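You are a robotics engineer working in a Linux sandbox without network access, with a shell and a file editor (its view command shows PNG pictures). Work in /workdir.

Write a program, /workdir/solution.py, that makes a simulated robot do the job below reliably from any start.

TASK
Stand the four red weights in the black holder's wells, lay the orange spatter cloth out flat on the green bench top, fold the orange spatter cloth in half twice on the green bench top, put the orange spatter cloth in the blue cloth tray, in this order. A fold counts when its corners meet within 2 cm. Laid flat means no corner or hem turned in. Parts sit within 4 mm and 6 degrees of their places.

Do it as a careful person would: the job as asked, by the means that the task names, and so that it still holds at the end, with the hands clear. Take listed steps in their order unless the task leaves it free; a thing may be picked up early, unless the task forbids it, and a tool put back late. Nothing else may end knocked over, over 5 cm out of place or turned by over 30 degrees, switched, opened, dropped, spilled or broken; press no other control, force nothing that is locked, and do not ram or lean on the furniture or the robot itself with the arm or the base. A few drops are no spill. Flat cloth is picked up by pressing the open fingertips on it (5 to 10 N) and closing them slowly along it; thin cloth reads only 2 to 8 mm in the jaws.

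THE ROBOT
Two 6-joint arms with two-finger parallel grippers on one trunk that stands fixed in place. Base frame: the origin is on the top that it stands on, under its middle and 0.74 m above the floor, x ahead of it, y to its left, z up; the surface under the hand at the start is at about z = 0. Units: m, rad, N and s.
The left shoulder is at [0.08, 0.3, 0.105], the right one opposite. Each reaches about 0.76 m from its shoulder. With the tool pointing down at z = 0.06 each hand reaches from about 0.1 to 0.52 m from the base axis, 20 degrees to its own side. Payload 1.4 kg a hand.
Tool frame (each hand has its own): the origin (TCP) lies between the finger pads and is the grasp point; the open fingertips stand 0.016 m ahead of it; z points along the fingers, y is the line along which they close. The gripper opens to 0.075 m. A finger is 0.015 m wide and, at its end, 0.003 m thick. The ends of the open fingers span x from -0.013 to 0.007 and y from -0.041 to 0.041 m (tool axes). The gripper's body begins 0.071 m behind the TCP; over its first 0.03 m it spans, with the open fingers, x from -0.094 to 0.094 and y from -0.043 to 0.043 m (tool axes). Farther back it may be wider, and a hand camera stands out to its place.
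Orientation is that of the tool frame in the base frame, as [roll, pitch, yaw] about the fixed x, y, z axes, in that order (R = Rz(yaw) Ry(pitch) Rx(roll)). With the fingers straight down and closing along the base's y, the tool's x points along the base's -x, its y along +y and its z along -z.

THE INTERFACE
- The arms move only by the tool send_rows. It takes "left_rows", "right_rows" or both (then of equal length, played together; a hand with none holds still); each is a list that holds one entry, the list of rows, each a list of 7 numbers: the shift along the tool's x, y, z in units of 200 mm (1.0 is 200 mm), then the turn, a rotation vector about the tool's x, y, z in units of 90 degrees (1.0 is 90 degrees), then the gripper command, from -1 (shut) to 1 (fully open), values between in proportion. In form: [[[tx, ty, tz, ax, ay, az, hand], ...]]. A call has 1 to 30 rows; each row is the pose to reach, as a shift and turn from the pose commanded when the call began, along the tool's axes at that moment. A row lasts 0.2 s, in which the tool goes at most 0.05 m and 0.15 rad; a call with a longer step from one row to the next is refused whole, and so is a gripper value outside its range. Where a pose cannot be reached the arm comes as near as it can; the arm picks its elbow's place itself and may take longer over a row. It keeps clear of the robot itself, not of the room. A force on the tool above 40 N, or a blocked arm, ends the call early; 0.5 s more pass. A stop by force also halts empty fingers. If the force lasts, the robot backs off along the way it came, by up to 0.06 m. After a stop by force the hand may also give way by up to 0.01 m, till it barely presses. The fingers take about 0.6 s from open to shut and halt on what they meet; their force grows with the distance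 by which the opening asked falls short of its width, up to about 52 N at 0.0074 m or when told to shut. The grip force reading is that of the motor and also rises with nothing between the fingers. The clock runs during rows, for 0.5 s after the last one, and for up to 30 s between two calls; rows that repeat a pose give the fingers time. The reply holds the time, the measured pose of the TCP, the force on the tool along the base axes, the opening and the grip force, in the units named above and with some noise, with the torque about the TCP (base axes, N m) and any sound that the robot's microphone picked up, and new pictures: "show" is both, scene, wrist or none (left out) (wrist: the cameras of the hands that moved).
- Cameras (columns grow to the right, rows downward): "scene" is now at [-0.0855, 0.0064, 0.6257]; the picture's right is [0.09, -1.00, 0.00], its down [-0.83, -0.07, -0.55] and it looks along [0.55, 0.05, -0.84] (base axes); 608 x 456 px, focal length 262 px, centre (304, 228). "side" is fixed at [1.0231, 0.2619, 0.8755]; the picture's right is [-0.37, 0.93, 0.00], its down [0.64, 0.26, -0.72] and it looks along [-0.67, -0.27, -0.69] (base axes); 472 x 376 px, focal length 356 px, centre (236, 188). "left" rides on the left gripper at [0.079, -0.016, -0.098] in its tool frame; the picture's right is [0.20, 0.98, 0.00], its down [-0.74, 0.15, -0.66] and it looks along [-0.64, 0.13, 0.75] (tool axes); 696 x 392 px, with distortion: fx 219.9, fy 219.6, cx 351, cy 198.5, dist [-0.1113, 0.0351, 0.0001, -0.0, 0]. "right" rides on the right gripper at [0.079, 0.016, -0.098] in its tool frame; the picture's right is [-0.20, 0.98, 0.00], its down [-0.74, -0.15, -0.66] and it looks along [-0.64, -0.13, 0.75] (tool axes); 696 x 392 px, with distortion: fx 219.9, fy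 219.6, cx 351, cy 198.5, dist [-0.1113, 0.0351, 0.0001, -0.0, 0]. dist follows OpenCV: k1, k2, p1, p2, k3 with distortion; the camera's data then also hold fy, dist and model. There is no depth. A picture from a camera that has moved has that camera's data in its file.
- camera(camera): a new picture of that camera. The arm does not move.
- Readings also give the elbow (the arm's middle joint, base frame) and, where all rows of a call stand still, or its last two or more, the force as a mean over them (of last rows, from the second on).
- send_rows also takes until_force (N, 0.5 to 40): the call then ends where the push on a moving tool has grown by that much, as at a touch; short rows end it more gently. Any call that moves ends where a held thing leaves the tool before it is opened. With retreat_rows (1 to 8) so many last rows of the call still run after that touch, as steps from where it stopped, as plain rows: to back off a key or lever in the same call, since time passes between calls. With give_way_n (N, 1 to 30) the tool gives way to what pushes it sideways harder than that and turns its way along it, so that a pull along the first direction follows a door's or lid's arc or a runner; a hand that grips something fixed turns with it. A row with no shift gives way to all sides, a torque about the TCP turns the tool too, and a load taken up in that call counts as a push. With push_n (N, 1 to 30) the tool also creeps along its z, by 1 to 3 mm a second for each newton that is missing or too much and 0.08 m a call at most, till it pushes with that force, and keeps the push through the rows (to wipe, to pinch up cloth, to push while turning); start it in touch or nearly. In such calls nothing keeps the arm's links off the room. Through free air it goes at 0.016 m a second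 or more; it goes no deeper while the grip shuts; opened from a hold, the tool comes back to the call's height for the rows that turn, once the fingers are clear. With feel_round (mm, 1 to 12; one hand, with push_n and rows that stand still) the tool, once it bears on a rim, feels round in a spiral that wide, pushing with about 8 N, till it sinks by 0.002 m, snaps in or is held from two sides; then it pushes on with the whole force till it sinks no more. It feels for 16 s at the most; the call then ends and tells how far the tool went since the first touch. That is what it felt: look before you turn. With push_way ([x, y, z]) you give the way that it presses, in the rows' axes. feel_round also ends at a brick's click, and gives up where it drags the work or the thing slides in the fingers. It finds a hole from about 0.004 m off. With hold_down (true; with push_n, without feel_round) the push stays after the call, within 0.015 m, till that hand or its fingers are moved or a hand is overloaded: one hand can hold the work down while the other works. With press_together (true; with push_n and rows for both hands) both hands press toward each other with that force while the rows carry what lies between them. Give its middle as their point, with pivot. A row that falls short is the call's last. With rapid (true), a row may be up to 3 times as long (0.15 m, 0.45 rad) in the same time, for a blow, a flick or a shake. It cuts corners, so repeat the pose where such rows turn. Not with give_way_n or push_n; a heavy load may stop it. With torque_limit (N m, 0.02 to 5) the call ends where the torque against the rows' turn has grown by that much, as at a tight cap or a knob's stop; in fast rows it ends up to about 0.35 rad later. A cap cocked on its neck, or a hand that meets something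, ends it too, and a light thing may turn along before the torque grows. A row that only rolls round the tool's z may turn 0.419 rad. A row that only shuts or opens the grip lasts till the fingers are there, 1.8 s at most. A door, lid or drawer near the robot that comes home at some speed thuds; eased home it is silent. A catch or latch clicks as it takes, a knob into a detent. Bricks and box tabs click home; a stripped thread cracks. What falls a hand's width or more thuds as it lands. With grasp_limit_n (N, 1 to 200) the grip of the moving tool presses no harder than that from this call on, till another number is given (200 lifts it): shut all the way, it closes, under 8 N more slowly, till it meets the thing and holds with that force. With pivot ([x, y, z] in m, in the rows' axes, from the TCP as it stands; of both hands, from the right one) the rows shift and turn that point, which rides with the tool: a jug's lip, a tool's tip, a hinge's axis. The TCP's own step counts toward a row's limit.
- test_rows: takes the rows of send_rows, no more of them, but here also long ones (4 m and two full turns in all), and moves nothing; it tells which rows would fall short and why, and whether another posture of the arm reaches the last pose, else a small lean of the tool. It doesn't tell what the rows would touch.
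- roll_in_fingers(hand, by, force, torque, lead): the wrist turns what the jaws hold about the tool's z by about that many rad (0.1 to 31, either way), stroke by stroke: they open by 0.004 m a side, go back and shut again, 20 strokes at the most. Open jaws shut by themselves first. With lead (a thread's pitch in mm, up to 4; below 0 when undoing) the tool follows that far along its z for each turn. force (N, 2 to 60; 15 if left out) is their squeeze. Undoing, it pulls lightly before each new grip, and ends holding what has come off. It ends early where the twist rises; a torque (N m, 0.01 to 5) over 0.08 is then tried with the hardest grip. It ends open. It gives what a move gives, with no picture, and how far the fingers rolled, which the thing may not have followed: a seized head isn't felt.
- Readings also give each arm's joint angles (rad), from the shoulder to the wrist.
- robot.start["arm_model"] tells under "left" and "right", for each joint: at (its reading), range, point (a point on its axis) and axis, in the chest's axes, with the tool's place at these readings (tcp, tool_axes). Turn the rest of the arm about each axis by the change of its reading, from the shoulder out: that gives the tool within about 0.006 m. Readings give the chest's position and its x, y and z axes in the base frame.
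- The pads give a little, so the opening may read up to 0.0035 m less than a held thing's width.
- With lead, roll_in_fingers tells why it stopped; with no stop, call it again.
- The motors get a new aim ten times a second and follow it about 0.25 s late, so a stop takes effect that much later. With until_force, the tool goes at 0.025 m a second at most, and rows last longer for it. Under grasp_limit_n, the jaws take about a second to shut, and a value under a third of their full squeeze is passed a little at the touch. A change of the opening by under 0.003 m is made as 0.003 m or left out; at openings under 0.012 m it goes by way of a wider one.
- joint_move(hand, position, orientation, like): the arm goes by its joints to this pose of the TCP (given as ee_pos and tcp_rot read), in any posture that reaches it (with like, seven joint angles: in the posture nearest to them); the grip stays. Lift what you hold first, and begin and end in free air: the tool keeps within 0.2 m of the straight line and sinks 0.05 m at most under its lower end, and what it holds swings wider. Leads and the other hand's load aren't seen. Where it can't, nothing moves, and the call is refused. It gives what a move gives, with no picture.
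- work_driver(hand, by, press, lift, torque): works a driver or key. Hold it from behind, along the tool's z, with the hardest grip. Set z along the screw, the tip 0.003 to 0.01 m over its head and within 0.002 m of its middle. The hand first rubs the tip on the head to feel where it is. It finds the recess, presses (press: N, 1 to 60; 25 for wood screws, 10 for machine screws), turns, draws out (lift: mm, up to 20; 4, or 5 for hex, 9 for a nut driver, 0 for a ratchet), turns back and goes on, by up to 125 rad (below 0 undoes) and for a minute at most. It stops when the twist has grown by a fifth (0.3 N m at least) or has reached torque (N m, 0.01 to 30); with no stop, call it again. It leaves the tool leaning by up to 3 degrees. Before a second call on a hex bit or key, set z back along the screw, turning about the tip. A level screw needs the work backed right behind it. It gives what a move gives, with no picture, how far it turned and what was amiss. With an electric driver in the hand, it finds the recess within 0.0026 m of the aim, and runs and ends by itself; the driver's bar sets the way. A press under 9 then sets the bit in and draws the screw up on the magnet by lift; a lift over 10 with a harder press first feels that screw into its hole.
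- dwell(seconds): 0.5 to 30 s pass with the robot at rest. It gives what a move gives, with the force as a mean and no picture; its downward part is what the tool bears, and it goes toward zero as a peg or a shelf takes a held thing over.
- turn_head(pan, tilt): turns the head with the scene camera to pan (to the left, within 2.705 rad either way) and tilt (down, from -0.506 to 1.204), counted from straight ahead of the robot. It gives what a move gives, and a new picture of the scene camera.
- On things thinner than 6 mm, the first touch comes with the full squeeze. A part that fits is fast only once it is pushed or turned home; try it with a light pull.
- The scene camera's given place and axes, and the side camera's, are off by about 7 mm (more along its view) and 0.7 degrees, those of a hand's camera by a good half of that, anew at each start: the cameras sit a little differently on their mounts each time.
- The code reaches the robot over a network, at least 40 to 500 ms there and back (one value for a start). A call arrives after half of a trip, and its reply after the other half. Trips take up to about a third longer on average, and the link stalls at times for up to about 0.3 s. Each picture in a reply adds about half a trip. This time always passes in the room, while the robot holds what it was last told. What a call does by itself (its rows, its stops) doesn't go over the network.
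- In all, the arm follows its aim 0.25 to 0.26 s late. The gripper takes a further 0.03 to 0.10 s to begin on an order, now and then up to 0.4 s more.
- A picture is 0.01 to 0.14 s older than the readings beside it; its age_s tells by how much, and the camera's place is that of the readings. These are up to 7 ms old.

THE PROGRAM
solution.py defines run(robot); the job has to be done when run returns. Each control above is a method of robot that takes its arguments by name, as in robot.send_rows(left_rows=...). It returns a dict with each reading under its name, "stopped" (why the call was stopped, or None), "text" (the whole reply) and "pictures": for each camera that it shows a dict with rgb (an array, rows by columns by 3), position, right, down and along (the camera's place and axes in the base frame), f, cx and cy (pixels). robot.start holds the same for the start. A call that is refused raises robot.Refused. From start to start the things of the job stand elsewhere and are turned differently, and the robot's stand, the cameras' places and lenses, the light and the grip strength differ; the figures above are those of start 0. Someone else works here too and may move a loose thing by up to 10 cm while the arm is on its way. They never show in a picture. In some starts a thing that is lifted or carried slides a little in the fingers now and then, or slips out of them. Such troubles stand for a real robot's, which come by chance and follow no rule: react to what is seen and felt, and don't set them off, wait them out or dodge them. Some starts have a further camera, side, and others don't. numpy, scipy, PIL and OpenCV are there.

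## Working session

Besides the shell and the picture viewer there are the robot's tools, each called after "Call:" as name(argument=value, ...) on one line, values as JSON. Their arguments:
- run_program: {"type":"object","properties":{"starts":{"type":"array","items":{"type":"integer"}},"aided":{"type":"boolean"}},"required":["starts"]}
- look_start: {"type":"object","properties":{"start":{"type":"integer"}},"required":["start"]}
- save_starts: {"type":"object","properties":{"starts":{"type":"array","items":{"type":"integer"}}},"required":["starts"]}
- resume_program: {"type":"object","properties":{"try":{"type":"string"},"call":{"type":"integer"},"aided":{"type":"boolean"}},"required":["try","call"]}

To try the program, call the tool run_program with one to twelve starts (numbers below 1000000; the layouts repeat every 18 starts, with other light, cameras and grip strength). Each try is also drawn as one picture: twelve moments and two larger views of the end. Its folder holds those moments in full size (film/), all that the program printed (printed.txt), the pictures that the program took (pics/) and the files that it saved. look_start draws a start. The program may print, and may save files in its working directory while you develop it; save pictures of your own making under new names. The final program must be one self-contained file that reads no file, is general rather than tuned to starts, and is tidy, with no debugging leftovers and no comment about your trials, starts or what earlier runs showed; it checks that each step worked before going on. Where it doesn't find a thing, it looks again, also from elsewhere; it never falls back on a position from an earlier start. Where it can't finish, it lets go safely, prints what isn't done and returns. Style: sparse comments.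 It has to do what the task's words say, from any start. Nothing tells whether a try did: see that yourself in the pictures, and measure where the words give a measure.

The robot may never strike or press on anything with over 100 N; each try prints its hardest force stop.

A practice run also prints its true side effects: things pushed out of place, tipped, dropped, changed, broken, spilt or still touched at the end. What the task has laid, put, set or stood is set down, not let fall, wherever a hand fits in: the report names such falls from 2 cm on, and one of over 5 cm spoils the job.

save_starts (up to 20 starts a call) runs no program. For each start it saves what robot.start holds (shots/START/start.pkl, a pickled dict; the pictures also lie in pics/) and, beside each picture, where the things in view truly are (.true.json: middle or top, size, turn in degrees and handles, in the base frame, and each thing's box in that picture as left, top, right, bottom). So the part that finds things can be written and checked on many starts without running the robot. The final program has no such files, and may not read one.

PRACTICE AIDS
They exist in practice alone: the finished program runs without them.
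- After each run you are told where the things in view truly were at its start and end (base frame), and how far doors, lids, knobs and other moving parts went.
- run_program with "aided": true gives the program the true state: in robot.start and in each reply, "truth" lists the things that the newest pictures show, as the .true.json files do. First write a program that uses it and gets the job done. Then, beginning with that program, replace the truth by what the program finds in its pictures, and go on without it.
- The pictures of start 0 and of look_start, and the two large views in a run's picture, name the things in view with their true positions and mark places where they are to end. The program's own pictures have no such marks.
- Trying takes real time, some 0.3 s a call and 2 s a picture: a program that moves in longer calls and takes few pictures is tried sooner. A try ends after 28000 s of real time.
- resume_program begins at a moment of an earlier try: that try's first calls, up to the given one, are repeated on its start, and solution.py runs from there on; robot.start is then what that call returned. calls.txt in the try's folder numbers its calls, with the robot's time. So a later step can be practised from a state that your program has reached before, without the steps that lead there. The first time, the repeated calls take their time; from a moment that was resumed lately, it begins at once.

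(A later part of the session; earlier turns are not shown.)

View /workdir/view/a.png

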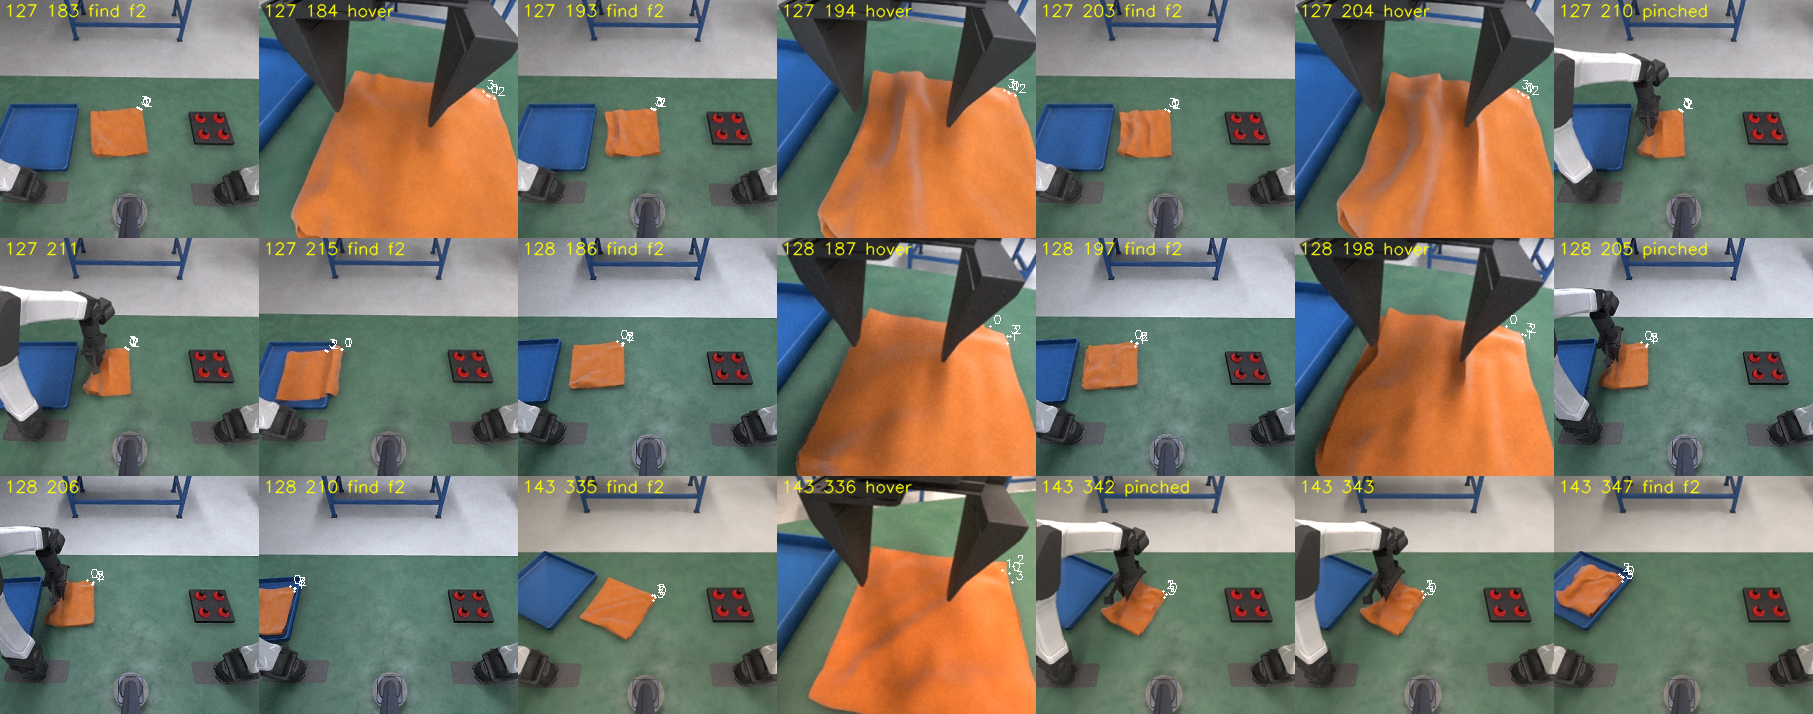

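```bash
cd /workdir; ls; wc -l src/*; cat src/1_core.py
```

```text
__pycache__
dev
pics
runs
shots
solution.py
src
src_old
start0
view
  356 src/1_core.py
  256 src/2_vision.py
   75 src/2_vision_cloth.py
  160 src/3_setup.py
  280 src/4_weights.py
  173 src/5_hands.py
  426 src/6_cloth.py
   22 src/7_main.py
 1748 total
"""Stands the weights in the holder, then spreads the cloth, folds it twice and lays it in the tray."""
import itertools
from collections import namedtuple
from contextlib import suppress

import cv2
import numpy as np
from scipy.ndimage import map_coordinates
from scipy.optimize import least_squares
from scipy.spatial.transform import Rotation

UP = np.array([0., 0., 1.])
TIP = .016
OPEN = .075


class Unfinished(Exception):
    pass


class Stopped(Exception):
    pass


# ---------------------------------------------------------------- geometry

def turn(vector):
    return cv2.Rodrigues(np.asarray(vector, float))[0]


def turn_of(R):
    return Rotation.from_matrix(R).as_rotvec()


def norm(v):
    return np.linalg.norm(v, axis=-1)


def unit(v):
    return v / np.maximum(norm(v), 1e-12)[..., None]


def bearing(v):
    return np.arctan2(v[1], v[0])


def towards(angle):
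    return np.array([np.cos(angle), np.sin(angle)])


def across(v):
    return np.stack([-v[..., 1], v[..., 0]], -1)


def wrap(angle):
    return (angle + np.pi) % (2 * np.pi) - np.pi


def nearest_side(yaw, angle):
    """Of the four bearings of a square's sides, the one nearest to an angle."""
    return angle + wrap(4 * (yaw - angle)) / 4


def at(xy, z):
    return np.array([xy[0], xy[1], z])


def tool(heading, lean=0., roll=0.):
    """Fingers down, leaning towards the heading and closing across it, then rolled about themselves."""
    return turn(UP * heading) @ turn([0, -lean, 0]) @ np.diag([-1., 1., -1.]) @ turn(-UP * roll)


def square(centre, yaw, size):
    """Corners of a rectangle, anticlockwise from the near right one."""
    return centre[:2] + np.array([[-1, -1], [1, -1], [1, 1], [-1, 1]]) * np.divide(size, 2) @ turn(UP * yaw)[:2, :2].T


def outside(pose, size, points):
    """How far points lie outside a square."""
    return np.abs((points - pose[:2]) @ turn(UP * pose[2])[:2, :2]).max(-1) - size / 2


def gap_to_path(points, a, b):
    share = np.clip((points - a) @ (b - a) / max((b - a) @ (b - a), 1e-9), 0, 1)
    return norm(points - a - share[:, None] * (b - a)).min(initial=1.)


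# ---------------------------------------------------------------- arms

Step = namedtuple('Step', 'p R jaw press rows pace', defaults=(None, None, None, None, 1, .04))


class Arm:
    """Kinematics of one arm, with the calibrated difference between its readings and the truth."""
    JOINTS = [0, 1, 3, 4, 5, 6]
    STIFFNESS = np.array([80., 80., 80., 20., 10., 10.])
    SAG = np.array([0., -.002, .002, -.002, 0., 0.])
    LAG, LAG_PER_REACH = np.array([.005, .004, .015, .017, .009, .01]), np.array([0., .04, 0., 0., 0., 0.])

    def __init__(self, name, start):
        model, chest = start['arm_model'][name], np.array(start['chest position'])
        self.name, self.side = name, 1 if name == 'left' else -1
        self.home = np.array(model['at'])[self.JOINTS]
        self.low, self.high = np.array(model['range'])[self.JOINTS].T
        self.low[2] = .42
        self.points = np.array(model['point'])[self.JOINTS] + chest
        self.axes = unit(np.array(model['axis'])[self.JOINTS])
        self.tcp = np.array(model['tcp']) + chest
        self.tcp_axes = Rotation.from_matrix(np.array(model['tool_axes']).T).as_matrix()
        self.base = self.points[0, :2]
        self.home_jacobian = self.chain(self.posture(at(self.base + [.34, 0], .1)))[2][:3]
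        self.error = np.zeros(9)
        self.way = np.zeros(6)
        self.jaw, self.press = OPEN, 0.
        self.obstacles = []
        self.read(start)
        self.rebase()
        camera = start['pictures'][name]
        p, R = self.reading
        self.lens_turn = Rotation.from_matrix(np.array([camera[k] for k in ('right', 'down', 'along')]) @ R).as_matrix()
        self.lens_place = R.T @ (camera['position'] - p)

    def posture(self, p):
        return np.array([bearing(p[:2] - self.base) * self.axes[0, 2], .4, 1.45, 1.2, 1.57, 0.])

    def links(self, q):
        R, t, points, axes = np.eye(3), np.zeros(3), [], []
        for axis, point, angle in zip(self.axes, self.points, q - self.home):
            points.append(R @ point + t)
            axes.append(R @ axis)
            Q = turn(axis * angle)
            t, R = t + R @ (point - Q @ point), R @ Q
        return np.array(points), np.array(axes), R @ self.tcp + t, R @ self.tcp_axes

    def chain(self, q):
        points, axes, p, R = self.links(q)
        return p, R, np.vstack([np.cross(axes, p - points).T, axes.T])

    def true(self, q, error=None):
        error = self.error if error is None else error
        p, R, J = self.chain(q + error[:6])
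        return p + error[6:9] - self.home_jacobian @ error[:6], R, J

    def solve(self, p, R, q=None, margin=.07, model=None):
        """Joint readings that put the tool at a pose, or as near as they can, and the miss."""
        q = self.posture(p) if q is None else q
        low, high = self.low + margin, self.high - margin
        for _ in range(25):
            now, axes, J = (model or self.true)(q)
            miss = np.r_[p - now, .1 * turn_of(R @ axes.T)]
            if norm(miss) < 5e-5:
                break
            J[3:] *= .1
            for _ in range(3):
                change = J.T @ np.linalg.solve(J @ J.T + 2e-5 * np.eye(6), miss)
                blocked = ((q <= low) & (change < 0)) | ((q >= high) & (change > 0))
                if not blocked.any():
                    break
                J[:, blocked] = 0
            q = np.clip(q + change / max(1., 2 * np.abs(change).max()), low, high)
            if norm(change) < 1e-4:
                break
        return q, norm(miss)

    def has_room(self, p, R):
        """Whether the wrist and the camera keep off the head's pole, the arm's base and the things on the bench."""
        lens, wrist = p + R @ self.lens_place, p - .1 * R[:, 2]
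        if min(norm(lens[:2]), norm((p - .185 * R[:, 2])[:2])) < .085:
            return False
        if any(lens[2] < height + .03 and outside(pose, size, lens[:2]) < .02 for pose, size, height in self.obstacles):
            return False
        return p[2] > .2 or norm(lens[:2] - self.base) > .1 and norm(wrist[:2] - self.base) > .115

    def reaches(self, p, R):
        return self.has_room(p, R) and self.solve(p, R)[1] < 5e-4

    def heading(self, p):
        return bearing(p[:2] - self.base)

    def read(self, reply):
        self.reading = (np.array(reply[self.name + '_ee_pos']),
                        Rotation.from_euler('xyz', reply[self.name + '_tcp_rot']).as_matrix())
        angles = np.array(reply[self.name + '_joint angles'])[self.JOINTS]
        self.q = self.solve(*self.reading, angles, -.1, self.chain)[0]
        self.width = reply[self.name + '_width']
        self.force = np.array(reply.get(self.name + '_mean force', reply[self.name + '_contact_force']))

    def rebase(self):
        """After a stop the commanded pose is only roughly known, until the arm is anchored again."""
        self.aim, self.goal_q, self.press, self.adrift = self.reading, self.q, 0., True

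    @property
    def pose(self):
        return self.true(self.q)[:2]

    @property
    def goal(self):
        return self.true(self.goal_q)[:2]

    def command(self, p, R, press):
        """The pose to ask for, so that the soft joints come to rest at p, R and press down."""
        q = self.solve(p, R, self.goal_q, .03)[0]
        self.way = np.clip(self.way + (q - self.goal_q) / .003, -1, 1)
        self.goal_q, self.press = q, press
        bend = -press * self.chain(q)[2][2] / self.STIFFNESS
        lag = self.LAG + self.LAG_PER_REACH * norm(p[:2] - self.base)
        return self.chain(np.clip(q + self.SAG + lag * self.way + bend, self.low, self.high))[:2]


class Rig:
    """Both arms and the cameras; moves are given in true base coordinates."""

    def __init__(self, robot):
        self.robot = robot
        self.left, self.right = self.arms = [Arm(name, robot.start) for name in ('left', 'right')]
        self.scene_error = np.zeros(6)
        self.views = {}

    def call(self, name, **arguments):
        try:
            reply = getattr(self.robot, name)(**arguments)
        except self.robot.Refused as refusal:
            raise Stopped(str(refusal))
        for arm in self.arms:
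            if arm.name + '_ee_pos' in reply:
                arm.read(reply)
        self.views = {arm: View(reply['pictures'][arm.name], arm) for arm in self.arms
                      if arm.name in reply.get('pictures', {})}
        return reply

    def look(self, arm=None):
        picture = self.call('camera', camera=arm.name if arm else 'scene')['pictures']
        return self.views[arm] if arm else View(picture['scene']).corrected(self.scene_error)

    def anchor(self, arm, p, R):
        """A move by the joints, after which the commanded pose is known again."""
        q = arm.solve(p, R)[0]
        aim = arm.chain(q)[:2]
        self.call('joint_move', hand=arm.name, position=aim[0].tolist(),
                  orientation=Rotation.from_matrix(aim[1]).as_euler('xyz').tolist(),
                  like=np.insert(q, 2, 0.).tolist())
        arm.aim, arm.goal_q, arm.press, arm.adrift = aim, q, 0., False

    def move(self, plans, look=False, rest=1, rapid=False):
        """Plays one list of steps for each arm, together."""
        tracks = {arm: [] for arm in plans}
        for steps in zip(*plans.values()):
            legs, count = [], 1
            for arm, step in zip(plans, steps):
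                p, R = arm.goal
                shift = np.zeros(3) if step.p is None else step.p - p
                twist = np.zeros(3) if step.R is None else turn_of(step.R @ R.T)
                legs.append((arm, step, p, R, shift, twist, arm.jaw, arm.press))
                count = max(count, step.rows, int(np.ceil(max(norm(shift) / step.pace, norm(twist) / (.36 if rapid else .12)))))
            for arm, step, p, R, shift, twist, jaw, press in legs:
                arm.jaw = jaw if step.jaw is None else step.jaw
                end = press if step.press is None else step.press
                for share in np.arange(1, count + 1) / count:
                    pose = arm.command(p + share * shift, turn(share * twist) @ R, press + share * (end - press))
                    tracks[arm].append((*pose, jaw + share * (arm.jaw - jaw) if step.rows > 1 else arm.jaw))
        self.play(tracks, look, rest, rapid)

    def go(self, arm, *steps, **options):
        self.move({arm: steps}, **options)
        return self.views.get(arm)

    def play(self, tracks, look, rest, rapid):
        rows, last = [], [arm.aim for arm in tracks]
        for row in zip(*tracks.values()):
            twists = [turn_of(new[1] @ old[1].T) for old, new in zip(last, row)]
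            parts = int(max(max(norm(new[0] - old[0]) / .049, norm(twist) / .148)
                            for old, new, twist in zip(last, row, twists)) / (3 if rapid else 1)) + 1
            rows += [[(old[0] + share * (new[0] - old[0]), turn(share * twist) @ old[1], new[2])
                      for old, new, twist in zip(last, row, twists)] for share in np.arange(1, parts + 1) / parts]
            last = row
        rows += rows[-1:] * rest
        while rows:
            count = 1
            while count < min(30, len(rows)) and all(
                    norm(turn_of(arm.aim[1].T @ row[1])) < 2.9 for arm, row in zip(tracks, rows[count])):
                count += 1
            batch, rows, arguments = rows[:count], rows[count:], {'rapid': True} if rapid else {}
            for i, arm in enumerate(tracks):
                p, R = arm.aim
                arguments[arm.name + '_rows'] = [[
                    [*(R.T @ (row[i][0] - p) / .2).tolist(), *(turn_of(R.T @ row[i][1]) / (np.pi / 2)).tolist(),
                     float(np.clip(2 * row[i][2] / OPEN - 1, -1, 1))] for row in batch]]
            self.send(tracks, show='wrist' if look and not rows else 'none', **arguments)
            for i, arm in enumerate(tracks):
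                arm.aim = batch[-1][i][:2]

    def send(self, arms, **arguments):
        try:
            reply = self.call('send_rows', **arguments)
            reason = reply['stopped'] or next((key for key in reply if 'out of reach' in key), None)
            if reason:
                raise Stopped(reason)
        except Stopped:
            for arm in arms:
                arm.rebase()
            raise

    def grip(self, arms, jaws, force):
        """Works the fingers alone; a new force makes shut fingers squeeze afresh."""
        rows = [[[0.] * 6 + [2 * jaw / OPEN - 1] for jaw in jaws]]
        for arm in arms:
            arm.jaw = jaws[-1]
        self.send(arms, show='none', grasp_limit_n=force, **{arm.name + '_rows': rows for arm in arms})

    def other(self, arm):
        return self.right if arm is self.left else self.left

    def route(self, arm, p, R, height=.13):
        """Steps that rise, swing round the arm's base at a safe height and come down to a pose."""
        now, axes = arm.goal
        steps = []
        for share in (0, .25, .5, .75, 1):
            heading = arm.heading(now) + share * wrap(arm.heading(p) - arm.heading(now))
            reach = norm(now[:2] - arm.base) * (1 - share) + norm(p[:2] - arm.base) * share
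            point = at(arm.base + reach * towards(heading), max(height, now[2] + share * (p[2] - now[2])))
            ends = [turn(UP * (heading - arm.heading(x))) @ Q for x, Q in ((now, axes), (p, R))]
            rolls = [arm.solve(x, Q)[0][5] for x, Q in ((now, axes), (p, R))]
            spin = -arm.axes[5] @ arm.tcp_axes[:, 2] * (rolls[0] - rolls[1])
            twist = turn_of(ends[1] @ turn(-UP * spin) @ ends[0].T)
            Q = turn(share * twist) @ ends[0] @ turn(UP * spin * share)
            for lean in np.arange(0, .8, .1):
                leant = turn(lean * at(-across(towards(heading)), 0)) @ Q
                if arm.reaches(point, leant):
                    Q = leant
                    break
            steps.append(Step(point, Q, press=0.))
        return steps + [Step(p, R)]

    def park(self, *arms, heading=1.45):
        """Takes the hands out to the sides, clear of the bench and of the scene camera's view."""
        poses = {arm: (at(arm.base + .28 * towards(heading * arm.side), .14), tool(heading * arm.side, .2)) for arm in arms}
        for group in [arms] + [[arm] for arm in arms] * 2:
            group = [arm for arm in group if norm(arm.goal[0] - poses[arm][0]) > .01]
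            try:
                self.move({arm: self.route(arm, *poses[arm]) for arm in group}, rest=0)
            except Stopped:
                self.rise(*group, let_go=False)
        for arm in arms * 2:
            if arm.adrift:
                with suppress(Stopped):
                    self.anchor(arm, *poses[arm])
        if any(arm.adrift for arm in arms):
            raise Stopped('an arm cannot get clear')

    def rise(self, *arms, let_go=True):
        """Gets up off the bench after a mishap, slantwise if straight up is barred."""
        for x, y in (0, 0), (.05, 0), (0, .05), (-.05, 0):
            with suppress(Stopped):
                return self.move({arm: [Step(jaw=max(arm.jaw, .045) if let_go else None, press=0., rows=4),
                                        Step(at(arm.goal[0] + [x, y * arm.side, 0], max(arm.goal[0][2], .1)), pace=.025)]
                                  for arm in arms})
```

```bash
cd /workdir; cat src/5_hands.py src/7_main.py
```

```text
# ---------------------------------------------------------------- handling cloth

class Hands:
    """Pinching, carrying and letting go of cloth."""

    def __init__(self, rig):
        self.rig = rig
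        self.roll, self.lean = {}, {}
        self.twist = {}  # a held corner: from the way in which the cloth leaves the fingers to the hand's heading
        self.facing = {}  # a held fold: 1 if the cloth lies ahead of the hand, else -1

    @staticmethod
    def holds(arm):
        return arm.jaw == 0 and arm.width > .0002

    @staticmethod
    def toe(R):
        """The lowest point of the fingers' ends, from the TCP."""
        return R @ [.001 - .006 * np.clip(R[2, 0] / .08, -1, 1), 0., TIP]

    def touching(self, point, R, height=0.):
        return at(point, height) - self.toe(R)

    def can_touch(self, arm, point, R):
        clear = min(norm(point), norm(point - arm.base)) > .155 and norm(point - self.rig.other(arm).base) > .19
        return clear and all(arm.reaches(self.touching(point, R, height), R) for height in (0., .04))

    def stance(self, arm, point, wanted, slack):
        """Cost and axes of a hand of about this heading, with both fingertips on the bench and some reach to spare."""
        options = []
        for heading in wanted + np.arange(-slack, slack + .01, .15):
            outward = np.cos(heading - arm.heading(point))
            if outward > -.4:
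                options += [(abs(heading - wanted) + .6 * abs(lean) + .1 * (1 - outward) + .5 * (not spare), spare, heading,
                             lean * np.sign(outward)) for lean in np.arange(-.4, .75, .1) for spare in (0., .025)]
        for cost, spare, heading, lean in sorted(options):
            R = tool(heading, lean)
            if self.can_touch(arm, point + spare * unit(point - arm.base), R) and self.can_touch(arm, point, R):
                return cost, R
        return np.inf, None

    def upright(self, arm, point, heading):
        """The least leaning axes with which the fingertips touch a point."""
        for lean in sorted(np.arange(-.6, .75, .1), key=abs):
            if self.can_touch(arm, point, tool(heading, lean)):
                return tool(heading, lean)
        raise Stopped('out of reach')

    @staticmethod
    def nearest_axes(arm, p, roll):
        """The tool's axes at p with the least lean and about this roll."""
        leans = np.arange(-.6, 1.9, .07)
        leans = leans[np.argsort(np.abs(leans - max(0., 3 * p[2] - .35) - .01))]
        for wanted in (roll, np.copysign(1.1, roll)):
            for lean in leans:
                R = tool(arm.heading(p), lean, wanted)
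                if arm.reaches(p, R):
                    return R
        return tool(arm.heading(p), np.clip(3 * p[2] + .5, 0, 1.4), np.clip(roll, -1.4, 1.4))

    def hover(self, grips, height=.05):
        """Brings the open hands over their grips, each a point and the tool's axes; gives their pictures."""
        self.rig.move({arm: self.rig.route(arm, self.touching(point, R, height), R)[:-1]
                       + [Step(self.touching(point, R, height), R, OPEN)] for arm, (point, R) in grips.items()}, look=True)
        return self.rig.views

    def come_in(self, arm, point, R, height):
        """Brings one open hand over a point from its own side; gives its picture."""
        above = self.touching(point, R, height)
        return self.rig.go(arm, *self.rig.route(arm, above + [0, .1 * arm.side, .01], R), Step(above, jaw=OPEN), look=True)

    def press_on(self, grips, jaw, press, tries):
        """Sets the fingertips down, and again where the joints' friction has left them off their aim."""
        aims, waiting = dict(grips), list(grips)
        for attempt in range(tries):
            self.rig.move({arm: [Step(jaw=jaw), Step(self.touching(*aims[arm], .014), aims[arm][1], press=0., pace=.012),
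                                 Step(self.touching(*aims[arm]), pace=.007), Step(press=2.)] for arm in waiting})
            for arm in list(waiting):
                p, R = arm.pose
                miss = grips[arm][0] - (p + self.toe(R))[:2]
                if abs(miss @ R[:2, 1]) < .0045 / tries and norm(miss) < .012 / tries or attempt == tries - 1:
                    waiting.remove(arm)
                else:
                    aims[arm] = aims[arm][0] + miss, aims[arm][1]
            if not waiting:
                break
        self.rig.move({arm: [Step(press=press, rows=2)] for arm in grips})
        return aims

    def pinch(self, grips, jaw=.042, press=10., tries=2, least=.0003):
        """Gathers a ridge of cloth between the pressed fingertips; too thin a ridge is smoothed out again."""
        rig = self.rig
        aims = self.press_on(grips, jaw, press, tries)
        for force in (40., 45.):
            try:
                rig.grip(grips, [0., 0.], force)
            except Stopped:
                rig.move({arm: [Step(self.touching(*aim), aim[1], 0., press), Step(rows=3)] for arm, aim in aims.items()})
        if min(arm.width for arm in grips) < least:
            rig.grip(grips, [jaw / 2, jaw], 200.)
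        rig.move({arm: [Step(press=0.), Step(self.touching(*aim, .025), pace=.012)] for arm, aim in aims.items()}, rest=0)
        for arm, (point, R) in grips.items():
            self.roll[arm] = wrap(bearing(-R[:, 0]) - arm.heading(point))
        self.confirm(grips)

    def confirm(self, arms):
        if not all(self.holds(arm) for arm in arms):
            raise Stopped('the cloth is not in the fingers')

    def carry(self, *legs, pace=.035, rest=0, rapid=False):
        """Each leg gives each arm a place, and the bearing in which the cloth leaves its fingers there, or None."""
        plans = {arm: [] for arm in legs[0]}
        for goals in legs:
            starts = {arm: (steps[-1].p if steps else arm.goal[0], self.roll[arm]) for arm, steps in plans.items()}
            shares = np.linspace(0, 1, 2 + int(max(norm(goals[arm][0] - starts[arm][0]) for arm in goals) / .07))[1:]
            for arm, (goal, body) in goals.items():
                start, roll = starts[arm]
                if body is not None:
                    self.roll[arm] = np.clip(wrap(body + self.twist[arm] - arm.heading(goal)), -1.6, 1.6)
                path = [(start + share * (goal - start), roll + share * (self.roll[arm] - roll)) for share in shares]
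                plans[arm] += [Step(p, self.nearest_axes(arm, p, roll), press=0., pace=pace) for p, roll in path]
        self.rig.move(plans, rest=rest, rapid=rapid)
        self.confirm(plans)

    def carry_both(self, path, y, span, behind=0., **options):
        """Takes two corners abreast along a path of x and z."""
        self.carry(*({arm: (np.array([x, y + arm.side * span / 2, z]), -arm.side * (np.pi / 2 + behind))
                      for arm in self.rig.arms} for x, z in path), **options)

    def stretch(self, x, y, z):
        """Draws the hands apart until the cloth holds them back; gives their distance."""
        left, right = self.rig.arms
        span = np.clip(norm(left.pose[0] - right.pose[0]) - .03, .2, .48)
        self.carry_both([(x, z)], y, span)
        while span < .58:
            span += .03
            self.carry_both([(x, z)], y, span, pace=.012, rest=1)
            if span - norm(left.pose[0] - right.pose[0]) > .017:
                break
        return norm(left.pose[0] - right.pose[0])

    def abreast(self, centre, yaw, span, tilt, pace=.03):
        """Steps for two hands that hold a fold across the yaw, with their fingers tilted towards it."""
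        steps, line = {}, -across(towards(yaw))
        changes = sorted(itertools.product(np.arange(-.8, .85, .1), np.arange(-.5, .55, .1)),
                         key=lambda change: abs(change[0]) + 1.5 * abs(change[1]))
        for arm in self.rig.arms:
            p, facing = np.array(centre) - at(arm.side * span / 2 * line, 0), self.facing[arm]
            options = [turn(at(line, 0) * (tilt + more)) @ tool(bearing(line * arm.side * facing), (self.lean[arm] + lean) * facing)
                       for more, lean in changes]
            steps[arm] = Step(p, next((R for R in options if arm.reaches(p, R)), options[0]), press=0., pace=pace)
        return steps

    def together(self, *steps, rest=0):
        self.rig.move({arm: [step[arm] for step in steps] for arm in self.rig.arms}, rest=rest)
        self.confirm(self.rig.arms)

    def let_go(self, *arms):
        self.rig.move({arm: [Step(jaw=.055, rows=4), Step(arm.goal[0] + .04 * UP - .04 * arm.goal[1][:, 2])] for arm in arms},
                      rest=0)

    def slide(self, strokes, jaw=0.):
        """strokes: for each arm, the points and headings through which its fingertips drag the cloth along the bench."""
        plans = {}
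        for arm, stroke in strokes.items():
            poses = [(point, self.upright(arm, point, heading)) for point, heading in stroke]
            plans[arm] = self.rig.route(arm, self.touching(*poses[0], .04), poses[0][1]) + [
                Step(jaw=jaw, rows=2), Step(self.touching(*poses[0]), pace=.01), Step(press=5., rows=2),
                *(Step(self.touching(*pose), pose[1], pace=.012) for pose in poses[1:]),
                Step(rows=2), Step(press=0.), Step(self.touching(*poses[-1], .04), pace=.02), Step(jaw=max(jaw, .02))]
        self.rig.move(plans, rest=0)


def run(robot):
    rig = Rig(robot)
    bench = Bench(rig)
    cloth = Cloth(rig, bench)
    left_to_do = ['stand the weights in the wells', 'spread the cloth, fold it twice and put it in the tray']
    try:
        bench.calibrate()
        weights = Weights(rig, bench)
        weights.stand_all()
        left_to_do.pop(0)
        cloth.put_away()
        left_to_do = ['stand the weights in the wells again']
        weights.stand_all()
        print('Done.')
    except (Unfinished, Stopped) as problem:
        print(f'Stopped: {problem}. Not done: {"; ".join(left_to_do)}.')
        try:
            cloth.set_down()
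        except Stopped as problem:
            print(f'The hands could not be parked: {problem}.')
```

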